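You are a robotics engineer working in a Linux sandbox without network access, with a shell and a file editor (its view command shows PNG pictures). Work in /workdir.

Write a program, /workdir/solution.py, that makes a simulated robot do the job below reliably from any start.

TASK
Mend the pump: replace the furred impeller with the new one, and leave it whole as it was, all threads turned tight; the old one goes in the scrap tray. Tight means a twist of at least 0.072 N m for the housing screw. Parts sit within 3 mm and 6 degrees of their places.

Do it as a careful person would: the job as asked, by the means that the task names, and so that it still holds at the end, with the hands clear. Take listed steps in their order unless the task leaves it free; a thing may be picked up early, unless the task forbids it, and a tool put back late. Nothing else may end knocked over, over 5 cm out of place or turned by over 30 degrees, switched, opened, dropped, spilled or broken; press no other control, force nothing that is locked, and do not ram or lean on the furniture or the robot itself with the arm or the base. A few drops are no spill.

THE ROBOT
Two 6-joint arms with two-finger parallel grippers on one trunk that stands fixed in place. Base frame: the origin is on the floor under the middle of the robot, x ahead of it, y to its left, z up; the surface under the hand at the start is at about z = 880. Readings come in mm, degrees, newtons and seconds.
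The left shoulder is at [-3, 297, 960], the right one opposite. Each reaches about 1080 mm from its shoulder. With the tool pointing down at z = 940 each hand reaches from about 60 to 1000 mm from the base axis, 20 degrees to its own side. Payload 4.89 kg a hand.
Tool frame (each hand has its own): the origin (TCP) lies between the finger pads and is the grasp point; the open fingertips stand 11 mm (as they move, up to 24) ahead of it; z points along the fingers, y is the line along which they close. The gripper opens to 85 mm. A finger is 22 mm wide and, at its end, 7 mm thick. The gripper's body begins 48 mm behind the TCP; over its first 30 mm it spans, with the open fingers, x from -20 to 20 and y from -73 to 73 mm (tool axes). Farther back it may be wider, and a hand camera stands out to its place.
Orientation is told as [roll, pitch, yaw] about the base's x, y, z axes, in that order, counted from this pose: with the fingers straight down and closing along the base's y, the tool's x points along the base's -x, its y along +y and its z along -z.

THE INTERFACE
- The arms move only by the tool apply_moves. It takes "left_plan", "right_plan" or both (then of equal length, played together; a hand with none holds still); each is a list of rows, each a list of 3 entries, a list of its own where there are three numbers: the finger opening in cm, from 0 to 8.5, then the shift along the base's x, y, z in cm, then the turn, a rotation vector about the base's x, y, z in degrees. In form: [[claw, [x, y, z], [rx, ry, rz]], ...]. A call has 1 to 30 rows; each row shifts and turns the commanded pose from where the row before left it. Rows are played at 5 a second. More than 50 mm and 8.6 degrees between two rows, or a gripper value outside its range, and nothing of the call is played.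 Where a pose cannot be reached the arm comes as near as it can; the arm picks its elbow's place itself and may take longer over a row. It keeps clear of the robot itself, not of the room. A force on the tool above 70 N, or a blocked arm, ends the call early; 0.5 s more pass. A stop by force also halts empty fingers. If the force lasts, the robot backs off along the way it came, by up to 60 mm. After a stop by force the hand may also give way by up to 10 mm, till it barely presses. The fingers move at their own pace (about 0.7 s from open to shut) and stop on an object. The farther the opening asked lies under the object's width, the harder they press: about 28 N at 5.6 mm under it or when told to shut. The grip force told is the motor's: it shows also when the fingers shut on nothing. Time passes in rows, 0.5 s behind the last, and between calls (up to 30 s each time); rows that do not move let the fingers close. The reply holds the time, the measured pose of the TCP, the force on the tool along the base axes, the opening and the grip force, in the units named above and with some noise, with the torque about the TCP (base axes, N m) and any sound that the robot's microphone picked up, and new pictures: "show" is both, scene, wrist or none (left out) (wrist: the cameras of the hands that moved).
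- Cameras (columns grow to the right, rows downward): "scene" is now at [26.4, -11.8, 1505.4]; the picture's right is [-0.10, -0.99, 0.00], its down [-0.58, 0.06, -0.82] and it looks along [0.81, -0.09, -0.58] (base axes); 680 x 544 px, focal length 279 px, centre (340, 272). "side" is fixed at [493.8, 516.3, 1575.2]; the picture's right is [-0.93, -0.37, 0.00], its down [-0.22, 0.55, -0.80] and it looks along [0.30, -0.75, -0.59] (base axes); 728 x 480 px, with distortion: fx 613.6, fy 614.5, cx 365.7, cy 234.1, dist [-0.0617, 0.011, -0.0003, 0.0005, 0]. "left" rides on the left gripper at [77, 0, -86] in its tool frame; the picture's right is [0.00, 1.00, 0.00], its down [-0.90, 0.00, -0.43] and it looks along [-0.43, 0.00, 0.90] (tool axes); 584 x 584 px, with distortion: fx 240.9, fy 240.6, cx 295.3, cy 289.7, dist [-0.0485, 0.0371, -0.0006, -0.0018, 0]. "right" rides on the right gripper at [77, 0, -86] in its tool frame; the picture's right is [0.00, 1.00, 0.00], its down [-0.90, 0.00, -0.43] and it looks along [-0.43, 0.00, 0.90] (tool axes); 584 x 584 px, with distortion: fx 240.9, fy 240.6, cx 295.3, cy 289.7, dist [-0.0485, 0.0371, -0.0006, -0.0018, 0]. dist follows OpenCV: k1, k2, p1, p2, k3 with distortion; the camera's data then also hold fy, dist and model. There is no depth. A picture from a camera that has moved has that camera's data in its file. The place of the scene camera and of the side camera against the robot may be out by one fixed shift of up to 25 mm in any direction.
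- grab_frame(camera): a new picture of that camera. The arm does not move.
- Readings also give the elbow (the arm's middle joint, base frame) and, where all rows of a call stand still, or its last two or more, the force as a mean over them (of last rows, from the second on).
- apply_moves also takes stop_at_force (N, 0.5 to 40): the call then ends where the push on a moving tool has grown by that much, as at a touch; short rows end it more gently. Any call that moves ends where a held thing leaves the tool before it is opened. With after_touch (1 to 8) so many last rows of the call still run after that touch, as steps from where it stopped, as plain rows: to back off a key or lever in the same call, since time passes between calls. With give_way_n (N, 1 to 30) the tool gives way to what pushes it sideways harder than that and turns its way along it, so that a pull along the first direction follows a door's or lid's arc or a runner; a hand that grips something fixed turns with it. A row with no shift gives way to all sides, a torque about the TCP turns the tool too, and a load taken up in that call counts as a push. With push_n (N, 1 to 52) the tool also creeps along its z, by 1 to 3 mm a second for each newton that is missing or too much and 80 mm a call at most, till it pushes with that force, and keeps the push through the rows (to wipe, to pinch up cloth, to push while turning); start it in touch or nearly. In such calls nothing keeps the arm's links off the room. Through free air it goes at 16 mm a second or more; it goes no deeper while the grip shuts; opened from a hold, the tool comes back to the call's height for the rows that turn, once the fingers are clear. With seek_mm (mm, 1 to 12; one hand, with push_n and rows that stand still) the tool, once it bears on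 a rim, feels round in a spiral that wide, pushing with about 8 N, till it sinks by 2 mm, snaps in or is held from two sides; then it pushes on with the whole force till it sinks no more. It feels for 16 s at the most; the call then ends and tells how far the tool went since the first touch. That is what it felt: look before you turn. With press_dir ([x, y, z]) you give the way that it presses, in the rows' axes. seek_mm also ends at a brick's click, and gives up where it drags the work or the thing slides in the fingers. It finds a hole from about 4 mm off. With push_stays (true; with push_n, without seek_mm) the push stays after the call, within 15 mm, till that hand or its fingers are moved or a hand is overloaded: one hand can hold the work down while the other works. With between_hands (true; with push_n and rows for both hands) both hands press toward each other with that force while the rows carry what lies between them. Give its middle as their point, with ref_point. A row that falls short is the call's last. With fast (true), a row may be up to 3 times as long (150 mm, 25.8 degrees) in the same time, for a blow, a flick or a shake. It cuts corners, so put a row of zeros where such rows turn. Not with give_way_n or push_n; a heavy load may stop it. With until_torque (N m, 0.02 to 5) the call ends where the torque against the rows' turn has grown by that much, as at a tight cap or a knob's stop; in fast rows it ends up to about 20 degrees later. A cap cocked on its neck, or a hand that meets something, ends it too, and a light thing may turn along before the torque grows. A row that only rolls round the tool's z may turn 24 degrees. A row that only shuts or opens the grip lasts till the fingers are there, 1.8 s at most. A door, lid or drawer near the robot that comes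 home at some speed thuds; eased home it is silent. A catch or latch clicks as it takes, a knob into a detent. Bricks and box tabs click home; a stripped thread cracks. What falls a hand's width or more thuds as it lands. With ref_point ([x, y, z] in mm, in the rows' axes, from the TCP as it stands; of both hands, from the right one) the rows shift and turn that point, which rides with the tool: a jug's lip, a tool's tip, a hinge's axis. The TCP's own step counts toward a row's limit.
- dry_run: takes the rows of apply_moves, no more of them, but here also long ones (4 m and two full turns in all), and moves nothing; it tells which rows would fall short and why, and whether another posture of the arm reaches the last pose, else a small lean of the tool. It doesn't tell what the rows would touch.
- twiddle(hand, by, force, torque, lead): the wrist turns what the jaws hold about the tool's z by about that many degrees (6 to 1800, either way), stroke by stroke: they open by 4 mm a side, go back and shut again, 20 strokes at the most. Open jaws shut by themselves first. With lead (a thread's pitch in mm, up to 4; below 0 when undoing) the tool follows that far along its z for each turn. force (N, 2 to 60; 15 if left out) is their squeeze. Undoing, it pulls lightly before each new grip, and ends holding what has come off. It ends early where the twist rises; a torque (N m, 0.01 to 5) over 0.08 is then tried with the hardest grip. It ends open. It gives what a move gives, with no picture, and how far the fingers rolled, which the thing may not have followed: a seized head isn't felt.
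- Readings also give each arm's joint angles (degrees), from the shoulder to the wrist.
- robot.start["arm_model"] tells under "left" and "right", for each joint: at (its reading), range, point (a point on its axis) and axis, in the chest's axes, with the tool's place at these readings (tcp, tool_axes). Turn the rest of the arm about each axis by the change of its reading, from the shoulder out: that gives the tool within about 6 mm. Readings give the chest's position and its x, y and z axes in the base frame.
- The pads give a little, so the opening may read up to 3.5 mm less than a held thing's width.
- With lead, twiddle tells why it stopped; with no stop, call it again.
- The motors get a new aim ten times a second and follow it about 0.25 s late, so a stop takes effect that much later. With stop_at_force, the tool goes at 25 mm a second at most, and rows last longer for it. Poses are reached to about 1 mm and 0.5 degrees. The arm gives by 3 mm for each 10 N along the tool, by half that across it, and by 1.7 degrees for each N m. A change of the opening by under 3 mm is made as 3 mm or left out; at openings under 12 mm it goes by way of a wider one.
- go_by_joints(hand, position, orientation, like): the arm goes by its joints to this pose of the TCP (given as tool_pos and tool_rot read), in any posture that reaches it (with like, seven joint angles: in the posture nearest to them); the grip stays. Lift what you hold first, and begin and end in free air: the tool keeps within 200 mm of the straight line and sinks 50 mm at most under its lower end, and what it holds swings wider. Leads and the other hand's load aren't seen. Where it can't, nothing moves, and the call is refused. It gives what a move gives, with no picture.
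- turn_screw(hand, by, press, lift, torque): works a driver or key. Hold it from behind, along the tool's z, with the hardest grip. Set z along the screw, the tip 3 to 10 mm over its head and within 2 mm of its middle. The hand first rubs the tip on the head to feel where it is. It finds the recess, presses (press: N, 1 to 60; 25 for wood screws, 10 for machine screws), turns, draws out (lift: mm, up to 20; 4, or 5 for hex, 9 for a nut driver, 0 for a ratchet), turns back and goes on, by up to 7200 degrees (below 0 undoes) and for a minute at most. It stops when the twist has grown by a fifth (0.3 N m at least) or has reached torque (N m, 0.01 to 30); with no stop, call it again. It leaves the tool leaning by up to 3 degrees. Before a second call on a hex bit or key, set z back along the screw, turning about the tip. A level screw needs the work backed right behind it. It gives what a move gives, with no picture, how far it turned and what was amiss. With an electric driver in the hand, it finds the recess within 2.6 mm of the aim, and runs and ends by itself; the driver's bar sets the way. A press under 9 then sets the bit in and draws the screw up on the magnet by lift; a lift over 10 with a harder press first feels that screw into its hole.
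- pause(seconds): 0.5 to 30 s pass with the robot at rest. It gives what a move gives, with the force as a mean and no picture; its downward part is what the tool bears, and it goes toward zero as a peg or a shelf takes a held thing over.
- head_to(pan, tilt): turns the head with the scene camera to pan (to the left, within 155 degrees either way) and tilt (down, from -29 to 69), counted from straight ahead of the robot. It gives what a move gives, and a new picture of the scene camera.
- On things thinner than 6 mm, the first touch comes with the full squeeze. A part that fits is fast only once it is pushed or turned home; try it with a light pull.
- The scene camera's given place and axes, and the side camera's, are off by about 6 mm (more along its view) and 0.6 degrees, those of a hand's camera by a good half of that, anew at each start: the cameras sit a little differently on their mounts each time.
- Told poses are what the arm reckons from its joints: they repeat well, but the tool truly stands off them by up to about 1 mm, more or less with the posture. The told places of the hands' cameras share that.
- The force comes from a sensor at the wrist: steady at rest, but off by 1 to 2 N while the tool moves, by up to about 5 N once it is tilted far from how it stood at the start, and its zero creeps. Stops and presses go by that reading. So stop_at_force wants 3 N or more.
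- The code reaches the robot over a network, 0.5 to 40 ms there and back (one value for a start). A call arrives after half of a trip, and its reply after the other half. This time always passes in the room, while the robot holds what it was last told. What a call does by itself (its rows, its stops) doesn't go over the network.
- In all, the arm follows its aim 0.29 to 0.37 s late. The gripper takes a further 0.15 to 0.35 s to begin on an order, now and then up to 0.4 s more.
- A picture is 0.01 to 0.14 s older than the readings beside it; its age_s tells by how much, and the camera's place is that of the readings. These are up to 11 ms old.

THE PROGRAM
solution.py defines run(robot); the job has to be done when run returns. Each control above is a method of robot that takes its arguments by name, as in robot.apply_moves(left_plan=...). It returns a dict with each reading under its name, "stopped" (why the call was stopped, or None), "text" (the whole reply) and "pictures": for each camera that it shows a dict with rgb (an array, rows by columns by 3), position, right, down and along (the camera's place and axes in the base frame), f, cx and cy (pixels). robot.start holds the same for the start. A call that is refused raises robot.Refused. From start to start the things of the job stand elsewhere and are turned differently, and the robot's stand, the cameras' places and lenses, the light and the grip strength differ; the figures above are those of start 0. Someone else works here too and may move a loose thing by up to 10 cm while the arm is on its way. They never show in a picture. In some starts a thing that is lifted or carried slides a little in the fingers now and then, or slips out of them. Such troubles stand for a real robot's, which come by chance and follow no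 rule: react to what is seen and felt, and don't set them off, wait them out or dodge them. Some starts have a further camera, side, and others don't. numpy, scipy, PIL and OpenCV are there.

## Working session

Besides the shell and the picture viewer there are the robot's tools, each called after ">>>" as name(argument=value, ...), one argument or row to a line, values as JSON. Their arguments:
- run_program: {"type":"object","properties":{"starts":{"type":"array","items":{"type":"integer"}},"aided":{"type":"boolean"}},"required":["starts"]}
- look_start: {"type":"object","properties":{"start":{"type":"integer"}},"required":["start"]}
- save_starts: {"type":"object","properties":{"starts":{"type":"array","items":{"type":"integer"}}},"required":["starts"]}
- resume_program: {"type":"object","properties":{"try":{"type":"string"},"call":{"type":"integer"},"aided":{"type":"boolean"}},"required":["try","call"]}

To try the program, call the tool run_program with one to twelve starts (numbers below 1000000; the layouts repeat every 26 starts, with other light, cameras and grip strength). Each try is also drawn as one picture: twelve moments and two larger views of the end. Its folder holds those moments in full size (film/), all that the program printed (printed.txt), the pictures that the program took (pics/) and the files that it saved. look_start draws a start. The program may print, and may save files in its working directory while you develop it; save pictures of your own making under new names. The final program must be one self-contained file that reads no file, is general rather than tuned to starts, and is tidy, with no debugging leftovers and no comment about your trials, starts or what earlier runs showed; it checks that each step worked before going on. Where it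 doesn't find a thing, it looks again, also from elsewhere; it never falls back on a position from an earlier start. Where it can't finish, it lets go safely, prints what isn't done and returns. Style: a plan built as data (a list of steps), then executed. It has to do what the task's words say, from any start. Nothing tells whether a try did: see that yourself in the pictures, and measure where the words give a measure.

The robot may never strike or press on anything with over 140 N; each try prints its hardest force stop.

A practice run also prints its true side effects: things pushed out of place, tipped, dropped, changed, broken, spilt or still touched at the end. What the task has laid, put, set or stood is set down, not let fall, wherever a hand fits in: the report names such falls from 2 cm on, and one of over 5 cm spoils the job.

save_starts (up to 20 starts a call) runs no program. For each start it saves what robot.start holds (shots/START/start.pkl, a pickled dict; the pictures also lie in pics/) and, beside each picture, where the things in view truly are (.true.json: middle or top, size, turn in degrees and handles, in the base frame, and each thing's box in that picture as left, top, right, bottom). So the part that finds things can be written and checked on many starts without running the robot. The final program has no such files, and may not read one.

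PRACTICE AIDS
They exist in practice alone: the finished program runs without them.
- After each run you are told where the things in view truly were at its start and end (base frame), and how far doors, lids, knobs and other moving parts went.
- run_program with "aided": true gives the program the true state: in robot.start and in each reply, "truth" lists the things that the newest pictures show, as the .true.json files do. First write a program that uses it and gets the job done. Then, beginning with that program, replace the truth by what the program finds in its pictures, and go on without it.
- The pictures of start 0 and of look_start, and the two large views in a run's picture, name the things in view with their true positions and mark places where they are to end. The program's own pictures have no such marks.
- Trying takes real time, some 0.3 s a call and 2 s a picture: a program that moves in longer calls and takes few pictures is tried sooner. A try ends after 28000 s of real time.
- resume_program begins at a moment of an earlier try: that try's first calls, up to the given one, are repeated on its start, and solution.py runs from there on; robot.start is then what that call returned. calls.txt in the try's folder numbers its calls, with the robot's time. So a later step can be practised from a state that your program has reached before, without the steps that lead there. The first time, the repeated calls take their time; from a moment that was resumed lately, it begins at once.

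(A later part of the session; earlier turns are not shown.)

```bash
cd /workdir && cat src/60_screws.py
```

```text
# ---------------------------------------------------------------------------
# The screwdriver and the screws
# ---------------------------------------------------------------------------

ON_COLLAR, ON_GRIP, FROM_BEHIND = 86.0, 42.0, 40.0  # where along the driver it is gripped
WIDTHS = {ON_COLLAR: 27.0, ON_GRIP: 31.5, FROM_BEHIND: 31.0}
LEFT_ROLL = -60.0  # of the left hand's grip against the right one's, when the driver passes between them
OVER_SCREW = 21.0  # heights of the tip over the motor's face
FREE_SCREW, TIGHT_SCREW = 12.0, 6.8
STROKE, PRESS, LIFT = 280.0, 3.3, 6.3
MOST_STROKES = 24
TIGHT = 0.14  # N m


def driver_grip(driver, along, like, depth=6.0):
    """The tool's pose on the driver, near the axes like: from behind, or across it with the camera toward the tip."""
    if along == FROM_BEHIND:
        return Pose(driver(Z * along), swing(like[:, 2], driver.R[:, 2]) @ like)
    return backed(Pose(driver(Z * along), swing(like[:, 0], driver.R[:, 2]) @ like), depth)


def across(direction, like):
    """Tool axes with x along the direction, and z as near to like as that leaves it."""
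    y = unit(np.cross(like, direction))
    return np.array([direction, y, np.cross(direction, y)]).T


class Screwing(Bench):
    def __init__(self, robot):
        super().__init__(robot)
        self.along = None  # where the driver is gripped now
        self.driver_home = None

    @property
    def holder(self):
        return next((hand for hand in (self.left, self.right) if hand.load is self.driver), None)

    def nearer_hand(self, point):
        return self.right if point[1] < 60 else self.left

    def grip_for_pick(self, hand):
        """Where along it and at what pose the hand can grip the loose driver; None if it cannot."""
        driver, along = self.driver.pose, ON_GRIP if hand is self.main else ON_COLLAR
        obstacles, axis = self.obstacles(self.driver), driver.R[:, 2]
        best = across(axis, -Z if axis[2] > -0.7 else turn(Z * hand.arm.bearing(driver.p)) @ X)
        for roll in sorted(range(-60, 61, 15), key=abs):
            tool = driver_grip(driver, along, turn(axis * roll) @ best, 12.5)
            if tool.R[2, 2] < 0.15 and fits_in(tool, WIDTHS[along] - 5, obstacles) \
                    and hand.arm.reaches(tool, tool.shifted(Z * 20), backed(tool, 30)):
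                return along, tool
        return None

    def pick_driver(self):
        hand = self.nearer_hand(self.driver.pose(self.driver.middle))
        self.park(self.other(hand))
        far = self.locate(self.driver, hand)
        if not self.grip_for_pick(hand):
            self.park(hand)
            hand = self.other(hand)
        if not self.grip_for_pick(hand):
            raise Trouble("no hand can get at the screwdriver")
        along, tool = self.grip_for_pick(hand)
        self.confirm(self.driver, [far, hand.look(*self.way_over(hand, hand.arm.drawn_in(backed(tool, 80))), claw=52)])
        tr(self.readings, 'screwdriver')  #D
        self.driver_home = self.driver_home or self.driver.pose
        tool = driver_grip(self.driver.pose, along, tool.R, 12.5)
        hand.settle(backed(tool, 40))
        if hand.feel(tool.p - hand.aim.p, 8) and norm(hand.pose.p - tool.p) > 6:
            raise Trouble("the fingers met something on their way to the screwdriver")
        hand.grip(WIDTHS[along])
        hand.take_up(self.driver, self.driver.pose)
        self.along = along
        hand.move(hand.aim.shifted(Z * 20), pace=SLOW)
        rise = self.pump.p[2] + INLET_TOP + 40 - min(hand.aim(hand.held(end))[2] for end in (0 * TIP, TIP))
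        hand.move(hand.arm.drawn_in(hand.aim.shifted(Z * rise)), pace=CARRY)

    def measure_driver(self):
        """Look at the held driver with both hands' cameras."""
        hand = self.holder
        views = [hand.look(), self.other(hand).look()]
        slide = Z if self.along == FROM_BEHIND else X
        best = (None, 0.0)
        for shift, pivot in sorted(((shift, pivot) for shift in range(-16, 17, 8) for pivot in range(-25, 26, 5)),
                                   key=lambda change: math.hypot(*change)):
            guess = hand.pose @ Pose(Z * 12).nudged(np.r_[shift * slide, pivot * Y]) @ Pose(-Z * 12) @ hand.held
            best = max(best, fit_pose(views, driver_shape, guess, vec(4, 4, 4, 3, 3, 0), (8, 6, 4, 3, 2, 1.5)),
                       key=lambda found: found[1])
            if best[1] > SEEN:
                break
        if best[1] < 0.7 * SEEN:
            raise Trouble("the screwdriver is not to be made out in the hand")
        before = hand.held  #D
        hand.take_up(self.driver, best[0])
        log('held', hand.name, hand.held.p, hand.held(TIP), 'moved', hand.held(TIP) - before(TIP), best[1])  #D
        if self.along == FROM_BEHIND:
            hand.sight_load(views[0], hand.held)

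    def show_driver(self, along):
        """Hold the driver out to the other hand and measure it; gives that hand's pose to grip it there."""
        giver, taker = self.holder, self.other(self.holder)
        if FROM_BEHIND in (along, self.along):
            crossing = giver if along == FROM_BEHIND else taker
            axes = {crossing: pointing(unit(vec(0, -crossing.side, -1)), -90 * crossing.side),
                    self.other(crossing): pointing(unit(vec(0, crossing.side, -1)), 0)}
        else:
            axes = {hand: turn(X * -60 * hand.side) @ DOWN for hand in (giver, taker)}
        place = vec(self.pump.p[0] - 140, 0, self.pump.p[2] + 145)
        giving = Pose(place - axes[giver] @ giver.held(Z * ON_COLLAR), axes[giver])
        if angle_between(giver.aim.R[:, 2], giving.R[:, 2]) > 10 or norm(giver.aim.p - giving.p) > 30:
            self.park(taker)
        giver.move(giving, pace=CARRY)
        waiting = backed(driver_grip(giving @ giver.held, along, axes[taker]), 95 if along == FROM_BEHIND else 75)
        if along == FROM_BEHIND:
            waiting = waiting.turned(turn(waiting.R[:, 1] * -30), place)
        taker.move(backed(waiting, 75), waiting, claw=54, rest=1)
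        self.measure_driver()
        return driver_grip(giver.pose @ giver.held, along, axes[taker])

    def hand_over(self, along):
        """The other hand takes the driver. A hand behind it rolls, so that it grips the handle's two flats
        and so that the driver comes back to the board the same way up."""
        giver, taker = self.holder, self.other(self.holder)
        goal = self.show_driver(along)
        driver = giver.pose @ giver.held
        closing = heading(driver.R.T @ goal.R[:, 1])
        if along == FROM_BEHIND:
            goal = goal.turned(turn(driver.R[:, 2] * wrap(90 - closing, 180)), driver.p)
        elif self.along == FROM_BEHIND:
            roll = wrap(closing - (0 if taker is self.right else LEFT_ROLL), 180)
            giver.move(giver.aim.turned(turn(driver.R[:, 2] * roll), driver.p), rest=2)
        log('closing', closing)  #D
        taker.settle(backed(goal, 60))
        if taker.feel(goal.p - taker.aim.p, 8, SLOW):
            raise Trouble("the hand met something on its way to the screwdriver")
        taker.grip(WIDTHS[along])
        driver, retreat = giver.pose @ giver.held, 95 if self.along == FROM_BEHIND else 75
        giver.release(54)
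        taker.take_up(self.driver, driver)
        self.along = along
        giver.move(backed(giver.aim, retreat), pace=15)
        giver.move(backed(giver.aim, 70))

    def ready_driver(self):
        """Get the driver straight into the main hand, from behind, and measure where its tip is."""
        if not self.holder:
            self.pick_driver()
        for _ in range(3):
            if self.along == FROM_BEHIND:
                self.show_driver(ON_COLLAR)
                if self.driver_is_straight(3.0):
                    self.helper.move(backed(self.helper.aim, 70))
                    return self.park(self.helper)
            if self.holder is self.main:
                self.hand_over(ON_COLLAR)
            self.hand_over(FROM_BEHIND)
        raise Trouble("the screwdriver does not sit straight in the hand")

    def driver_is_straight(self, margin):
        off = self.main.held(TIP) - TIP + Z * FROM_BEHIND
        return norm(off[:2]) < margin and abs(off[2]) < 1.3 * margin

    def stow_driver(self):
        """Free the main hand."""
        if self.holder is self.main:
            self.hand_over(ON_COLLAR)
        self.park(self.helper)

    def return_driver(self):
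        if not self.holder:
            self.pick_driver()
        if self.along == FROM_BEHIND:
            self.hand_over(ON_COLLAR)
        if self.holder is self.left:
            self.hand_over(ON_GRIP if self.along == ON_COLLAR else ON_COLLAR)
        hand = self.right
        self.park(self.left)
        home = self.driver_home
        roll = heading(home.R.T @ -Z) - heading(hand.held.R[2])
        down = home.nudged(vec(0, 0, 0, 0, 0, roll)) @ hand.held.inverse()
        log('roll', roll)  #D
        hand.move(hand.arm.drawn_in(down.shifted(vec(0, -30, 210))), hand.arm.drawn_in(down.shifted(Z * 70)),
                  down.shifted(Z * 20), pace=CARRY)
        if not hand.feel(-Z * 32, 4, 2.5):
            raise Trouble("the screwdriver has not met the board")
        self.driver.pose = hand.pose @ hand.held
        hand.release(52)
        hand.move(backed(hand.aim, 45), pace=SLOW)
        self.locate(self.driver, hand)
        if any(norm(self.driver.pose(end) - home(end)) > 25 for end in (0 * TIP, TIP)):
            raise Trouble("the screwdriver has not stayed in its place")

    def driver_over(self, screw, height):
        """The main hand's pose that has the tip that high over a screw's seat, as upright as the arm reaches."""
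        hand, tip = self.main, self.pump(screw + Z * height)
        for lean in np.arange(0, 12, 0.25):
            axes = pointing(leaning(hand.arm.bearing(tip), lean)[:, 2], 0)
            pose = Pose(tip - axes @ hand.held(TIP), axes)
            if hand.arm.reaches(pose):
                return pose
        raise Trouble("the screw is out of reach")

    def way_to_screw(self, screw):
        """Poses that lead the driver past the housing's bowl to a screw."""
        over, side = self.driver_over(screw, OVER_SCREW), self.pump.R @ unit(screw)
        return [self.main.arm.drawn_in(over.shifted(shift))
                for shift in (vec(-110, 0, 85) + 25 * side, vec(-45, 0, 30) + 20 * side, 8 * side)] + [over]

    def tip(self):
        """The driver's tip in the pump's frame."""
        return self.pump.inverse()(self.main.pose(self.main.held(TIP)))

    def at_tip(self, steps, **options):
        return self.main.about(self.main.held(TIP), steps, **options)

    def tip_to(self, height):
        """Rows that take the aim for the tip to that height."""
        rise = self.pump.p[2] + height - self.main.aim(self.main.held(TIP))[2]
        return [(Z * rise / 2, np.zeros(3))] * 2 + [STILL]

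    def rolls(self, angle, most=23.5):
        """Rows that roll the driver. Round a tip that is off the tool's axis they must be shorter."""
        most = min(most, math.degrees(1.8 / max(1.0, norm(self.main.held(TIP)[:2]))))
        count = max(1, math.ceil(abs(angle) / most))
        return [(np.zeros(3), self.main.aim.R[:, 2] * angle / count)] * count

    def watch(self, view):
        """Follow the pump as it shifts in its frame; tells whether the driver has slid in the grip."""
        slid = self.main.load_has_slid(view)
        pump, share = fit_pose([view], housing_shape, self.pump, vec(1, 1, 0, 0, 0, 0.5))
        log('      pump', pump.p - self.pump.p, pump.yaw, share, 'tip', self.main.held(TIP))  #D
        if share > SEEN:
            self.housing.pose = self.pump = pump
        if not self.driver_is_straight(6.0):
            raise Trouble("the screwdriver has slid too far in the grip")
        return slid

    def wind_back(self, screw, way, lift=LIFT):
        """Lift the tip, roll back to where a stroke begins and centre the tip; tells whether the driver has slid."""
        hand = self.main
        self.at_tip(self.tip_to(self.tip()[2] + lift) + self.rolls(hand.side * hand.wrist - way * STROKE / 2)
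                    + [STILL] * 2, show="wrist")
        slid = self.watch(hand.view())
        for _ in range(3):
            miss = self.pump.R @ (screw - self.tip()) * vec(1, 1, 0)
            if norm(miss) < 0.6:
                break
            self.at_tip([(miss, np.zeros(3))] + [STILL] * 2)
        return slid

    def touch_screw(self):
        """Feel for the screw; gives the height of the recess in its head."""
        if not self.main.feel(-Z * (self.tip()[2] - 2), 3.5, pace=2.0):
            raise Trouble("the screwdriver's tip has not met the screw")
        log('contact', self.tip())  #D
        return self.tip()[2] - 1.2

    def stroke(self, screw, height, rows, **options):
        """Press the tip into the screw and roll. Gives the recess's new height (None if the tip
        is not in it), and whether a torque has ended the stroke."""
        hand = self.main
        zero = hand.force[2]
        height = height or self.touch_screw()
        self.at_tip(self.tip_to(height - PRESS))
        stopped = self.at_tip(rows + [STILL], **options)
        log('  stroke', self.readings['t'], self.tip() - screw, hand.force, hand.twist, hand.opening)  #D
        seated = norm((self.tip() - screw)[:2]) < 3 and (stopped or hand.force[2] - zero > 2.5)
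        return self.tip()[2] if seated else None, stopped

    @contextmanager
    def at_screw(self, screw, way):
        """Bring the driver over a screw, and take it away afterwards."""
        hand = self.main
        self.ready_driver()
        try:
            self.watch(hand.look(*self.way_to_screw(screw), pace=20))
            self.wind_back(screw, way, 0.0)
            yield
        finally:
            if hand.load:
                self.at_tip(self.tip_to(OVER_SCREW) + self.rolls(hand.yaw_of(hand.aim)) + [STILL])
                hand.aim = hand.pose
                hand.move(*self.way_to_screw(screw)[::-1], pace=20)
            tr(self.robot.grab_frame(camera='scene'), 'housing screw')  #D

    def undo(self, screw):
        """Turn a screw out till it rises no more; it stays standing in the housing's flange."""
        heights, height = [], None
        with self.at_screw(screw, -1):
            for _ in range(MOST_STROKES):
                height, _ = self.stroke(screw, height, self.rolls(-STROKE))
                height = None if self.wind_back(screw, -1) else height
                heights += [height] if height else []
                if len(heights) > 3 and heights[-1] - heights[-4] < 0.75:
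                    log('heights', np.array(heights))  #D
                    if heights[-1] > FREE_SCREW - 1.5:
                        return
                    break
            raise Trouble("the screw does not come up")

    def is_tight(self, height, zero):
        """Turn on in small steps and feel whether the screw resists enough."""
        self.at_tip(self.tip_to(height - PRESS))
        for _ in range(10):
            self.at_tip(self.rolls(4) + [STILL] * 3)
            log('   twist', self.main.twist - zero, self.tip(), self.main.force, self.main.opening)  #D
            if self.main.twist - zero > TIGHT:
                return True
        return False

    def tighten(self, screw):
        height = None
        with self.at_screw(screw, 1):
            for _ in range(MOST_STROKES):
                zero = self.main.twist
                rows = self.rolls(STROKE, 23.5 if height and height > TIGHT_SCREW + 2 else 10)
                height, stopped = self.stroke(screw, height, rows, until_torque=0.07)
                if height and stopped and self.is_tight(height, zero):
                    height = self.tip()[2]
                    if not self.wind_back(screw, 1):
                        if height > TIGHT_SCREW + 2:
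                            raise Trouble("the screw jams before it is home")
                        return
                    height = None
                elif self.wind_back(screw, 1):
                    height = None
            raise Trouble("the screw does not come tight")
```

```bash
cd /workdir && cat src/70_job.py src/80_run.py
```

```text
# ---------------------------------------------------------------------------
# The parts, and the job as a whole
# ---------------------------------------------------------------------------

ATTEMPTS = 5


class StillScrewed(Trouble):
    """The housing does not come off."""


class Job(Screwing):
    def can_work(self, tool, part, obstacles):
        """Whether the hand fits in at that pose, and the arm reaches it and can lift the part free."""
        return fits_in(tool, part.width, obstacles) and self.main.arm.reaches(tool, tool.shifted(Z * (part.depth + 8)))

    def setting(self, part, held, goal):
        """The goal, turned by the part's fold so that the hand can set it there as it holds it; or None."""
        obstacles, bearing = self.obstacles(part), self.main.arm.bearing(goal.p)
        goals = [goal.nudged(vec(0, 0, 0, 0, 0, angle)) for angle in np.arange(0, 360, part.fold)]
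        offsets = [abs(self.main.yaw_of(each @ held.inverse()) - bearing) for each in goals]
        for offset, each in sorted(zip(offsets, goals), key=lambda pair: pair[0]):
            if offset < 130 and self.can_work(each @ held.inverse(), part, obstacles):
                return each
        return None

    def choose_grip(self, part, goal):
        """The part's pose in the tool's frame for a grip that works both where it stands and at the goal."""
        obstacles, bearing = self.obstacles(part), self.main.arm.bearing(part.pose.p)
        options = [(lean, yaw) for lean in range(0, 31, 5) for yaw in range(-120, 121, 20)]
        for lean, yaw in sorted(options, key=lambda option: option[0] + abs(option[1]) / 8):
            axes = swing(Z, part.pose.R[:, 2]) @ leaning(bearing + yaw, lean)
            tool = backed(Pose(part.pose(Z * (part.tips + 11 * math.sin(math.radians(lean)))), axes), FINGERTIPS)
            held = tool.inverse() @ part.pose
            if self.can_work(tool, part, obstacles) and self.setting(part, held, goal):
                log('grip for', part.name, lean, yaw)  #D
                return held
        raise Trouble(f"the hand cannot get at the {part.name}")

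    def take(self, part, goal):
        """Grip a part and lift it free."""
        hand = self.main
        if hand.load is part:
            return
        far = self.locate(part, hand)
        held = self.choose_grip(part, goal)
        over = hand.arm.drawn_in((part.pose @ held.inverse()).shifted(part.pose.R[:, 2] * 40))
        self.confirm(part, [far, hand.look(*self.way_over(hand, over), claw=part.width + 20)])
        tr(self.readings, part.name)  #D
        down = -part.pose.R[:, 2] * (part.height - part.tips + 6)
        hand.settle((part.pose @ held.inverse()).shifted(-down), pace=15)
        goal_height = hand.aim.p[2] + down[2]
        if hand.feel(down, 6) and hand.pose.p[2] > goal_height + 4:
            raise Trouble(f"the fingers met something on their way to the {part.name}")
        hand.grip(part.width)
        hand.take_up(part, part.pose)
        hand.held.p[1] -= hand.held(Z * (part.tips + 5))[1]
        hand.sight_load(hand.look(), hand.held)
        start = hand.aim
        for force in (4.5, 6.0):
            if not hand.feel(start.p + Z * (part.depth + 8) - hand.aim.p, force, 3.0):
                return
        hand.move(start, pace=SLOW)
        hand.release(part.width + 20)
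        raise (StillScrewed if part is self.housing else Trouble)(f"the {part.name} does not come free")

    def hover(self, goal):
        """Carry the held part over its goal, and see how it now sits in the fingers; gives the picture."""
        hand, part = self.main, self.main.load
        goal = self.setting(part, hand.held, goal)
        if not goal:
            raise Trouble(f"the {part.name} cannot be set down as it is held")
        view = hand.look(*self.way_over(hand, (goal @ hand.held.inverse()).shifted(Z * (part.depth + 8))), pace=20)
        hand.load_has_slid(view)
        tr(self.readings, part.name); log('      reckoned', (hand.pose @ hand.held).p)  #D
        return view

    def put(self, goal, seat=False):
        """Lower the hovering part till it stands, and let go. On a seat it is felt in if need be."""
        hand, part = self.main, self.main.load
        goal = goal.nudged(vec(0, 0, 0, 0, 0, part.fold * round(((hand.pose @ hand.held).yaw - goal.yaw) / part.fold)))

        def left_to_go():
            return (hand.pose @ hand.held).p[2] - goal.p[2]

        hand.settle((goal @ hand.held.inverse()).shifted(Z * (part.depth + 5)), pace=SLOW)
        met = hand.feel(-Z * (part.depth + 12), 4, 2.5)
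        st(hand, 'put'); log('      left', (hand.pose @ hand.held).p - goal.p)  #D
        for _ in range(2):
            if seat and left_to_go() > 2:
                hand.play([STILL] * 2, push_n=9, seek_mm=4, press_dir=[0, 0, -1])
                hand.aim = hand.pose
                st(hand, 'seek'); extra(self.readings); log('      left', (hand.pose @ hand.held).p - goal.p)  #D
        if not met or left_to_go() > (3 if seat else 8):
            raise Trouble(f"the {part.name} does not go down to its place")
        part.pose = hand.pose @ hand.held
        hand.release(part.width + 20)
        hand.move(hand.aim.shifted(Z * (part.height - part.tips + 10)), pace=SLOW)

    def set_aside(self, part):
        self.stow_driver()
        place = self.free_place(part)
        self.take(part, place)
        self.hover(place)
        self.put(place)
        self.locate(part, self.main)
        if part.pose.p[2] > self.board.p[2] + 10:
            raise Trouble(f"the {part.name} does not stand on the table")

    def tray_floor(self):
        return self.tray.pose.shifted(Z * TRAY_FLOOR)

    def scrap_old(self):
        self.stow_driver()
        self.locate(self.tray, self.main)
        self.take(self.old, self.tray_floor())
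        pose, share = self.tray.fit([self.hover(self.tray_floor())], self.tray.pose, LEVEL)
        if share < 0.7 * SEEN or norm(pose.p - self.tray.pose.p) > 8:
            raise Trouble("the scrap tray is no longer where it was seen")
        self.put(self.tray_floor())
        self.check_scrap()

    def check_scrap(self):
        view = self.locate(self.old, self.main)
        self.tray.pose, share = self.tray.fit([view], self.tray.pose, LEVEL)
        if share < 0.7 * SEEN:
            self.locate(self.tray, self.main)
        x, y, z = np.abs(self.tray.pose.inverse()(self.old.pose.p))
        if x > TRAY_HALF[0] - 20 or y > TRAY_HALF[1] - 20 or z > 12:
            raise Trouble("the furred impeller does not lie in the scrap tray")

    def inspect(self, plate):
        """Two pictures of the pump. Where the motor's face shows, its pose is taken from them."""
        hand = self.main
        views = [self.look_at(hand, self.pump(Z * 20), 160, yaw) for yaw in (-55, 55)]
        if plate:
            pump, share = fit_pose(views, plate, self.pump, vec(3, 3, 0, 0, 0, 2))
            log('plate', pump.p, pump.yaw, share); tr(self.readings, 'motor')  #D
            if share < 0.7 * SEEN:
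                raise Trouble("the motor's face is not to be made out")
            self.pump = pump
        return views

    def mount(self, part):
        """Set a part on the motor and check that it sits."""
        self.stow_driver()
        if part is self.new and self.main.load is not part and norm(part.pose.p - self.pump.p) > 40:
            self.inspect(bare_plate_shape)
        self.take(part, self.pump)
        self.hover(self.pump)
        self.put(self.pump, seat=True)
        views = self.inspect(None if part is self.housing else plate_shape)
        pose, share = part.fit(views, part.pose, vec(3, 3, 3, 3, 3, 3))
        off = self.pump.inverse() @ pose
        log('SEAT', part.name, off.p, off.yaw, off.tilt, share); tr(self.readings, part.name)  #D
        if share < 0.8 * SEEN or norm(off.p[:2]) > 2.5 or off.p[2] > 1.8 or off.tilt > 3 or abs(wrap(off.yaw, part.fold)) > 5:
            raise Trouble(f"the {part.name} does not sit right")
        part.pose = pose
        if part is self.housing:
            self.pump = upright((*pose.p[:2], self.pump.p[2]), pose.yaw)

    def clear_hands(self):
        self.park(self.left)
        self.park(self.right)

    def recover(self):
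        """Bring both hands into free air, with what they safely hold."""
        for hand in (self.left, self.right):
            hand.aim = hand.pose
            if isinstance(hand.load, Part):
                rise = min(hand.load.depth + 8, self.clear_height(hand) - hand.aim.p[2])
                hand.move(hand.arm.drawn_in(hand.aim.shifted(Z * max(rise, 0))), pace=5)
            elif not hand.load and hand.claw < OPEN:
                if hand.opening > 3:
                    hand.release(min(OPEN, max(hand.claw, hand.opening + 20)))
                hand.move(hand.arm.drawn_in(backed(hand.aim, 75)), pace=SLOW)
                hand.release(OPEN)

    def set_down(self):
        """Stand the held part on the table, to be gripped anew or to be left there."""
        if isinstance(self.main.load, Part):
            hand, part = self.main, self.main.load
            place = self.free_place(part)
            place = self.setting(part, hand.held, place) or place
            hand.move(*self.way_over(hand, (place @ hand.held.inverse()).shifted(Z * (part.depth + 8))), pace=20)
            self.put(place)

    def plan(self):
        return [
            ("find the pump", self.find_board),
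            ("calibrate the helper's camera", lambda: self.calibrate(self.helper)),
            ("calibrate the main hand's camera", lambda: self.calibrate(self.main)),
            ("note the places", self.note_places),
            ("undo the left screw", lambda: self.undo(SCREWS[0])),
            ("undo the right screw", lambda: self.undo(SCREWS[1])),
            ("take off the housing", lambda: self.set_aside(self.housing)),
            ("take off the strainer", lambda: self.set_aside(self.strainer)),
            ("put the furred impeller in the scrap tray", self.scrap_old),
            ("fit the new impeller", lambda: self.mount(self.new)),
            ("fit the strainer", lambda: self.mount(self.strainer)),
            ("fit the housing", lambda: self.mount(self.housing)),
            ("tighten the left screw", lambda: self.tighten(SCREWS[0])),
            ("tighten the right screw", lambda: self.tighten(SCREWS[1])),
            ("put the screwdriver back", self.return_driver),
            ("clear the hands", self.clear_hands),
        ]


def attempt(robot, action):
    """Run an action; gives what went wrong, or None."""
    try:
        action()
    except (Trouble, robot.Refused) as trouble:
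        return trouble
    return None


def execute(robot, job, index=0):
    plan = job.plan()
    names = [name for name, _ in plan]
    failures = dict.fromkeys(names, 0)
    while index < len(plan):
        name, action = plan[index]
        log('STEP', name, 't', job.readings['t']); dump(job, f'step{index}')  #D
        trouble = attempt(robot, action)
        if not trouble:
            index, job.headroom = index + 1, HEADROOM
            continue
        print(f"Trying to {name}: {trouble}.")
        log('TROUBLE', trouble, 't', job.readings['t']); tr(robot.grab_frame(camera='scene'), '')  #D
        failures[name] += 1
        job.headroom += 60 * isinstance(trouble, Bumped)
        attempt(robot, job.recover)
        if failures[name] >= ATTEMPTS:
            for step in [job.set_down] + [job.return_driver] * bool(job.holder) + [job.clear_hands]:
                attempt(robot, step)
            print("Not done: " + "; ".join(names[index:]) + ".")
            return
        if failures[name] >= 2:
            attempt(robot, job.set_down)
        if isinstance(trouble, StillScrewed):
            index = names.index("undo the left screw")
    print("Done: the pump has its new impeller and both screws are tight.")


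def run(robot):
    execute(robot, Job(robot))
```

```bash
cd /workdir && cat dev/dbg.py dev/mk.sh dev/core.py dev/ed.py dev/t18.py dev/v.py dev/mockall.sh; cat dev/mock.py; ls runs
```

```text
import builtins, pickle
np.set_printoptions(suppress=True, linewidth=200)
_log = open('log.txt', 'w')
def log(*a):
    builtins.print(*[np.round(x, 2) if isinstance(x, (np.ndarray, float)) else x for x in a], file=_log, flush=True)
def st(h, tag=''):
    l = h.readings; n = h.name
    log(tag, 't', l['t'], n, l[n + '_tool_pos'], l[n + '_tool_rot'], 'F', l[n + '_wrist_force'], 'T', l[n + '_wrist_torque'], 'op', l[n + '_opening'], l[n + '_grip_force'], 'J', l[n + '_joint angles'][3], l[n + '_joint angles'][6], l.get('stopped') or '')
_n = [0]
def save(h, tag=None):
    _n[0] += 1
    d = dict(h.readings['pictures'][h.name]); d['reading'] = {k: v for k, v in h.readings.items() if k not in ('pictures', 'arm_model', 'text')}
    d['hand'] = h.name; d['mount'] = h.mount.copy()
    log('  pic', _n[0], h.name)
    pickle.dump(d, open(f'{tag or "v%03d" % _n[0]}.pkl', 'wb'))
def tr(o, *names):
    for t in o.get('truth') or []:
        if any(n in t['name'] for n in names): log('    T', t['name'], t.get('centre'), t.get('yaw'), t.get('tilt'), t.get('foot_top_z'))
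def truth(o, name): return [x for x in o['truth'] if x['name'] == name]
def extra(o):
    keys = ('left_', 'right_', 'chest', 'head', 't:')
    log('    X', ' | '.join(l for l in o['text'].split('\n') if not l.startswith(keys)))
def dump(job, tag='state'):
    things = {id(v): k for k, v in job.__dict__.items() if isinstance(v, Thing)}
    def enc(v):
        if isinstance(v, Hand): return ('attr', v.name)
        if isinstance(v, Thing): return ('attr', things[id(v)])
        if isinstance(v, Pose): return ('pose', v.p.tolist(), v.R.tolist())
        if isinstance(v, np.ndarray): return ('arr', v.tolist())
        if isinstance(v, dict): return ('dict', {k: enc(x) for k, x in v.items()})
        if isinstance(v, list): return ('list', [enc(x) for x in v])
        if isinstance(v, np.floating): return ('raw', float(v))
        return ('raw', v)
    d = {k: enc(v) for k, v in job.__dict__.items() if k not in ('robot', 'readings', 'left', 'right', 'overview') and not isinstance(v, Thing)}
    d['_things'] = {k: enc(getattr(job, k).pose) for k in things.values()}
    d['_hands'] = {h.name: {k: enc(v) for k, v in h.__dict__.items() if k not in ('robot', 'readings', 'arm', 'name')} for h in (job.left, job.right)}
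    d['_start'] = {k: job.readings[k] for k in ('arm_model', 'chest position', 'chest axes')}
    d['_t'] = job.readings['t']
    open(tag + '.txt', 'w').write(repr(d))
def restore(robot, d):
    class R: pass
    r = R(); r.start = dict(d['_start']); r.start.update({k: v for k, v in robot.pause(seconds=0.5).items() if k not in d['_start']})
    job = Job(r); job.robot = job.left.robot = job.right.robot = robot
    def dec(v):
        if v[0] == 'attr': return getattr(job, v[1])
        if v[0] == 'pose': return Pose(v[1], np.array(v[2]))
        if v[0] == 'arr': return np.array(v[1])
        if v[0] == 'dict': return {k: dec(x) for k, x in v[1].items()}
        if v[0] == 'list': return [dec(x) for x in v[1]]
        return v[1]
    for k, v in d.items():
        if k[0] != '_': setattr(job, k, dec(v))
    for k, v in d['_things'].items(): getattr(job, k).pose = dec(v)
    for n, attrs in d['_hands'].items():
        for k, v in attrs.items(): setattr(getattr(job, n), k, dec(v))
    return job
#!/bin/bash
# builds an experiment: library + debug helpers + stdin
cd /workdir; cat src/[1-8]*.py dev/dbg.py - > solution.py; python3 -c "import ast;ast.parse(open('solution.py').read())"; date
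import glob, pickle, os
from PIL import Image, ImageDraw
for _f in sorted(glob.glob('/workdir/src/*.py')): exec(compile(open(_f).read(), _f, 'exec'))
from cam import zoom, mont
def load(p): return pickle.load(open(p if p.endswith('.pkl') else p+'.pkl','rb'))
def overlay(view, items, k=3, box=None, reach=1.5):
    """items: (shape, pose)"""
    allp=[]; data=[]
    for shape,pose in items:
        seen=view.pose.inverse()@pose; s=view.past_grippers(shape,pose)(seen.inverse().p)
        px,n=in_picture(view,seen,s); g,_,f=find_edges(view,seen,s,reach); data.append((px,g,f)); allp.append(px[view.inside(px)])
    if box is None:
        a=np.vstack(allp); lo=np.maximum(a.min(0)-12,0).astype(int); hi=np.minimum(a.max(0)+12,view.rgb.shape[1::-1]).astype(int); box=(*lo,*hi)
    if k>20: k=max(1,int(k/max(box[2]-box[0],box[3]-box[1])))
    im=np.array(zoom(view.rgb,box,k,0))
    for px,g,f in data:
        for a,b,c in zip(px,g,f):
            q=np.int32((a-box[:2]+.5)*k*16)
            cv2.circle(im,tuple(q),20,(0,255,0) if c and norm(a-b)<.8 else (255,0,255),-1,cv2.LINE_AA,4)
    return im
def hv(path,h,mount=np.zeros(6)):
    p=load(path); return View(p,np.array(p['reading'][h+'_tool_pos']),mount)
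def sv(s,h,mount=np.zeros(6)):
    d=load(f'/workdir/shots/{s}/start'); return View(d['pictures'][h],np.array(d[h+'_tool_pos']) if h in('left','right') else None,mount)
def rv(run,i):
    p=load(f'/workdir/runs/{run}/v{i:03d}'); h=p['hand']; v=View(p,np.array(p['reading'][h+'_tool_pos']),p['mount']); v.reading=p['reading']; v.hand=h; v.grippers=[(tool_of(v,n),v.reading[n+'_opening']) for n in ('left','right')]
    return v
def tool_of(v,h):
    r=v.reading; return Pose(r[h+'_tool_pos'],Rotation.from_euler('xyz',r[h+'_tool_rot'],degrees=True).as_matrix()@DOWN)
np.set_printoptions(suppress=True,linewidth=200)
def log(*a): print(*[np.round(x, 2) if isinstance(x, (np.ndarray, float)) else x for x in a])
def sub(path, pairs):
    path='/workdir/src/'+path
    s=open(path).read()
    for a,b in pairs:
        assert s.count(a)==1, (path, s.count(a), a)
        s=s.replace(a,b)
    open(path,'w').write(s)
def between(path, a, b, new):
    path='/workdir/src/'+path
    s=open(path).read(); i=s.index(a); j=s.index(b,i) if b else len(s)
    open(path,'w').write(s[:i]+new+s[j:])
from core import *
import time,sys
quiet=log
def log(*a): pass
class R: start=load('/workdir/shots/0/start')
for s,P in ((0,(795,-120)),(1,(795,30)),(3,(745,80)),(4,(845,-120)),(9,(795,-20)),(21,(795,-20))):
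    run=f'018_start{s}'; d=eval(open(f'/workdir/runs/{run}/step4.txt').read())
    job=Job(R); job.board=Pose(d['board'][1],np.array(d['board'][2])); job.pump=Pose(d['pump'][1],np.array(d['pump'][2]))
    views=[rv(run,i) for i in (4,5,6)]
    for v in views: v.pose=v.told.nudged(np.array(d['_hands'][v.hand]['mount'][1]))
    for thing,side in ((job.new,-1),(job.driver,-1),(job.tray,1)):
        place=job.board(vec(-10,150*side,0))
        for v in views:
            t0=time.time(); pose,share=thing.detect(v,place,130); quiet(s,thing.name,pose.p-job.board.p,round(pose.yaw),round(pose.tilt),share,round(time.time()-t0,1))
    far,near=rv(run,7),rv(run,8)
    p,sh=job.driver.fit([far],job.board @ Pose((60, -73, 17), job.driver.lying),job.driver.spread); quiet('   far',p.p-job.board.p,p(TIP)-job.board.p,sh)
    job.driver.pose=p; job.confirm(job.driver,[far,near]); p=job.driver.pose; quiet('   both',p.p-job.board.p,p(TIP)-job.board.p)
import pickle,sys,os
from PIL import Image, ImageDraw
# usage: v.py dir cols scale name[:x0,y0,x1,y1]...
d=sys.argv[1]; cols=int(sys.argv[2]); size=int(sys.argv[3]); ims=[]
for n in sys.argv[4:]:
    box=None
    if ':' in n: n,b=n.split(':'); box=tuple(map(int,b.split(',')))
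    f=os.path.join(d,n)
    if os.path.exists(f+'.pkl'): im=Image.fromarray(pickle.load(open(f+'.pkl','rb'))['rgb'])
    else: im=Image.open(f).convert('RGB')
    if box: im=im.crop(box)
    im=im.resize((size,int(size*im.size[1]/im.size[0])),Image.BICUBIC)
    ImageDraw.Draw(im).text((5,5),n,fill='yellow'); ims.append(im)
w=max(i.size[0] for i in ims);h=max(i.size[1] for i in ims)
rows=(len(ims)+cols-1)//cols
M=Image.new('RGB',(w*cols,h*rows))
for i,im in enumerate(ims): M.paste(im,((i%cols)*w,(i//cols)*h))
M.save('/tmp/a.png')
#!/bin/bash
cd /workdir; (python3 dev/mock.py "range(0,13)" "${1:-()}" > /tmp/m1.txt 2>&1 & python3 dev/mock.py "range(13,26)" "${1:-()}" > /tmp/m2.txt 2>&1; wait); cat /tmp/m1.txt /tmp/m2.txt | awk '{k=$1; if(k==p && (k=="ELBOW"||k=="WRIST")) c++; else {if(c) print "      (+"c")"; c=0; print}; p=k}' | grep -v ^Done | cut -c1-${2:-100}
"""Kinematic stand-in for the robot: checks logic and reach only."""
import sys, os, json, glob, pickle, builtins
os.makedirs('/tmp/mock', exist_ok=True); os.chdir('/tmp/mock')
for _f in sorted(glob.glob('/workdir/src/*.py')) + ['/workdir/dev/dbg.py']: exec(compile(open(_f).read(), _f, 'exec'))
def save(*a): pass
cv2.imwrite = lambda *a: None
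class Refused(Exception): pass
class Mock:
    Refused = Refused
    def __init__(self, s, events=()):
        d = pickle.load(open(f'/workdir/shots/{s}/start.pkl', 'rb')); self.start = d; self.t = 0; self.calls = 0; self.pics = 0
        T = {}
        for f in glob.glob(f'/workdir/shots/{s}/pics/*.true.json'):
            for t in json.load(open(f))['things']: T[t['name']] = t
        h = T['pump housing']['centre']; self.board = upright((h[0] + 9, h[1], 890))
        self.pump = self.board.shifted(Z * 66)
        c = T.get('cross screwdriver', dict(centre=self.board((60, -175, 15)), yaw=-90)); yaw = c['yaw']
        drv = Pose((0, 0, 0), turn(Z * (yaw + 90)) @ turn(X * 93.2)); drv.p = vec(*c['centre'][:2], 907) - drv.R[:, 2] * vec(102, 102, 0)
        n = T.get('new impeller', dict(centre=self.board((-30, -140, 13)), tilt=0, foot_top_z=[890]))
        new = Pose((*n['centre'][:2], n['foot_top_z'][0]))
        if n['tilt'] > 5: R = turn(Y * -n['tilt']); new = Pose(vec(*n['centre']) - R @ Z * 13.5, R)
        tr_ = T.get('drainpump scrap') or T.get('scrap tray')
        tray = upright((*(tr_.get('top') or tr_['centre'])[:2], 890), tr_['yaw']) if tr_ else self.board @ upright((10, 180, 0), 90)
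        self.th = dict(housing=self.pump, strainer=self.pump, old=self.pump, new=new, tray=tray, driver=drv)
        self.screw = [6.8, 6.8]; self.over = [0, 0]
        chest = Pose(d['chest position'], np.array(d['chest axes'], float).T)
        self.arm = {n: Arm(d['arm_model'][n], chest) for n in ('left', 'right')}
        self.cmd = {n: gripper(d, n)[0] for n in self.arm}; self.op = {n: 85. for n in self.arm}
        self.q = {n: self.arm[n].at for n in self.arm}; self.hold = {n: None for n in self.arm}
        self.events = list(events); self.F = 0; self.Tq = 0; self.push = 0
    def reply(self, stopped=None, show=()):
        self.calls += 1
        r = dict(t=round(self.t, 1), stopped=stopped, text='', pictures={})
        for n, c in self.cmd.items():
            c = c.shifted(Z * self.push) if self.hold[n] else c
            r[n + '_tool_pos'] = list(np.round(c.p, 1)); r[n + '_tool_rot'] = list(Rotation.from_matrix(c.R @ DOWN.T).as_euler('xyz', degrees=True))
            r[n + '_opening'] = self.op[n]; r[n + '_wrist_force'] = [0, 0, self.push * 3]; r[n + '_wrist_torque'] = list(-c.R[:, 2] * self.Tq); r[n + '_grip_force'] = 0
            r[n + '_joint angles'] = list(np.round(self.q[n], 1))
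            if n in show:
                self.pics += 1
                cam = c @ CAMERA
                r['pictures'][n] = dict(rgb=np.full((584, 584, 3), 120, np.uint8), position=cam.p, right=cam.R[:, 0], down=cam.R[:, 1], along=cam.R[:, 2], f=240, cx=292, cy=292)
        return r
    def head_to(self, pan, tilt):
        r = self.reply(); r['pictures']['scene'] = self.start['pictures']['scene']; return r
    def grab_frame(self, camera): return self.reply()
    def pause(self, seconds): self.t += seconds; return self.reply()
    def support(self, name, p):
        if name == 'driver': return 907
        if norm((p - self.pump.p)[:2]) < 30: return 956
        if norm((p - self.th['tray'].p)[:2]) < 30: return 894
        return 890 if p[0] > self.board.p[0] - 75 else 880
    def apply_moves(self, left_plan=None, right_plan=None, show=None, stop_at_force=None, until_torque=None, ref_point=None, push_n=None, seek_mm=None, press_dir=None):
        n, plan = ('left', left_plan) if left_plan else ('right', right_plan); assert 1 <= len(plan) <= 30
        json.dumps([plan, ref_point]); stopped = None
        ref = self.cmd[n].R.T @ np.array(ref_point) if ref_point else np.zeros(3)
        c = self.cmd[n]
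        for claw, sh, by in plan:
            sh = np.array(sh) * 10; new = c.turned(turn(by), c(ref)).shifted(sh); roll = np.array(by) @ c.R[:, 2]
            pure = norm(np.array(by) - roll * c.R[:, 2]) < 0.1 and norm(sh) < .01
            if norm(new.p - c.p) > 50 or norm(by) > (24 if pure else 8.6): raise AssertionError(('row too long', sh, by))
            c = new
        for claw, sh, by in plan:
            sh = np.array(sh) * 10; c = self.cmd[n]; new = c.turned(turn(by), c(ref)).shifted(sh)
            self.t += max(0.2, norm(sh) / 25 if stop_at_force else 0)
            q = self.arm[n].solve(new)
            if q is None: builtins.print('   UNREACHABLE', n, np.round(new.p), round(self.t)); stopped = 'fell short'; break
            if abs(q[6]) > 172 or abs(q[6] - self.q[n][6]) > 60: builtins.print('   WRIST', n, q[6], self.q[n][6], round(self.t))
            if q[3] < 9: builtins.print('   ELBOW', n, q[3], round(self.t))
            self.q[n] = q; self.cmd[n] = new; self.push = 0
            if self.hold[n]:
                name, rel = self.hold[n]; pose = new @ rel
                if name == 'driver' and abs(pose.R[2, 2]) > .9:
                    for k, s in enumerate(SCREWS):
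                        tip = self.pump.inverse()(pose(TIP)) - s
                        if norm(tip[:2]) < 2 and tip[2] < self.screw[k] + 1:
                            self.push = max(0, self.screw[k] - tip[2]); roll = np.array(by) @ new.R[:, 2]
                            v = self.screw[k] - roll / 280 * .6
                            if v < 6.8: self.over[k] += roll
                            self.Tq = self.over[k] * .0065; self.screw[k] = min(12.0, max(6.8, v))
                            if stop_at_force or until_torque and self.Tq > until_torque: stopped = 'touch'
                    if not self.push: self.Tq = 0
                elif pose.p[2] < self.support(name, pose.p) - .01 and sh[2] < 0:
                    self.cmd[n] = new = new.shifted(Z * (self.support(name, pose.p) - pose.p[2])); stopped = 'touch'
                if name == 'housing' and sh[2] > 0 and min(self.screw) < 11.8 and pose.p[2] < 965: stopped = 'stuck'; self.cmd[n] = new = c
                self.th[name] = new @ rel
                if claw > 1: self.hold[n] = None
                if self.events and self.events[0][0] == name and self.th[name].p[2] > self.events[0][1]:
                    self.events.pop(0); self.hold[n] = None; p = self.th[name]; builtins.print('   (slips)', name)
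                    self.th[name] = upright((*p.p[:2], self.support(name, p.p)), p.yaw) if name != 'driver' else Pose((650, p.p[1] + 50, 897), turn(Z * 20) @ turn(X * 93.2))
            elif claw == 0:
                for name, w, z in (('housing', 32, (60, 90)), ('strainer', 16, (35, 52)), ('old', 16, (14, 29)), ('new', 16, (14, 29)), ('driver', 30, (10, 100))):
                    pts = self.th[name].inverse()(new(np.outer(np.arange(0, 22, 2), Z)))
                    if ((np.hypot(*pts.T[:2]) < 5) & (pts[:, 2] > z[0]) & (pts[:, 2] < z[1])).any():
                        self.hold[n] = (name, new.inverse() @ self.th[name]); self.op[n] = w; break
            if not self.hold[n]: self.op[n] = claw * 10
            if stopped: break
        self.t += .5
        return self.reply(stopped, (n,) if show else ())
KEY = {'housing': 'housing', 'strainer': 'strainer', 'furred impeller': 'old', 'new impeller': 'new', 'scrap tray': 'tray', 'screwdriver': 'driver'}
def fit_pose(views, shape, guess, spread=LEVEL, reaches=()):
    for v in views: v.past_grippers(shape, guess)((v.pose.inverse() @ guess).inverse().p)
    true = {board_shape: M.board, housing_shape: M.th['housing'], driver_shape: M.th['driver'], plate_shape: M.pump, bare_plate_shape: M.pump}[shape]
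    return true, .8
def scan(view, shape, *a): return [M.board]
def fit(terms, spread, reaches=()):
    for v, shape, seen in terms: shape(seen(np.zeros(len(spread))).inverse().p)
    return np.zeros(len(spread)), [.8] * len(terms)
def tfit(self, views, guess, spread):
    p = M.th[KEY[self.name]]
    return (p, .8) if norm(p.p - guess.p) < 8 and views[-1].inside(views[-1].pixels(p.p)) else (guess, .1)
def tdetect(self, view, place, span):
    p = M.th[KEY[self.name]]
    return (p, .8) if np.abs(p.p - place)[:2].max() < span and view.inside(view.pixels(p.p)) else (Pose(place), .1)
Thing.fit, Thing.detect = tfit, tdetect
if __name__ == '__main__':
    events = eval(sys.argv[2]) if len(sys.argv) > 2 else ()
    for s in eval(sys.argv[1]):
        M = Mock(s, events); builtins.print('start', s); run(M)
        builtins.print('   t', round(M.t), 'calls', M.calls, 'pics', M.pics, M.screw, {k: np.round(v.p).tolist() for k, v in M.th.items()})
003_start0
004_start22
005_start22
006_start0
007_start22
007_start9
008_start22
008_start4
009_start22
009_start4
010_start22
011_start22
012_start22
013_start1
013_start22
013_start4
013_start9
014_start22
015_start1
015_start22
015_start4
015_start9
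016_start9
017_start9
018_start0
018_start1
018_start21
018_start3
018_start4
018_start9
019_start4
```

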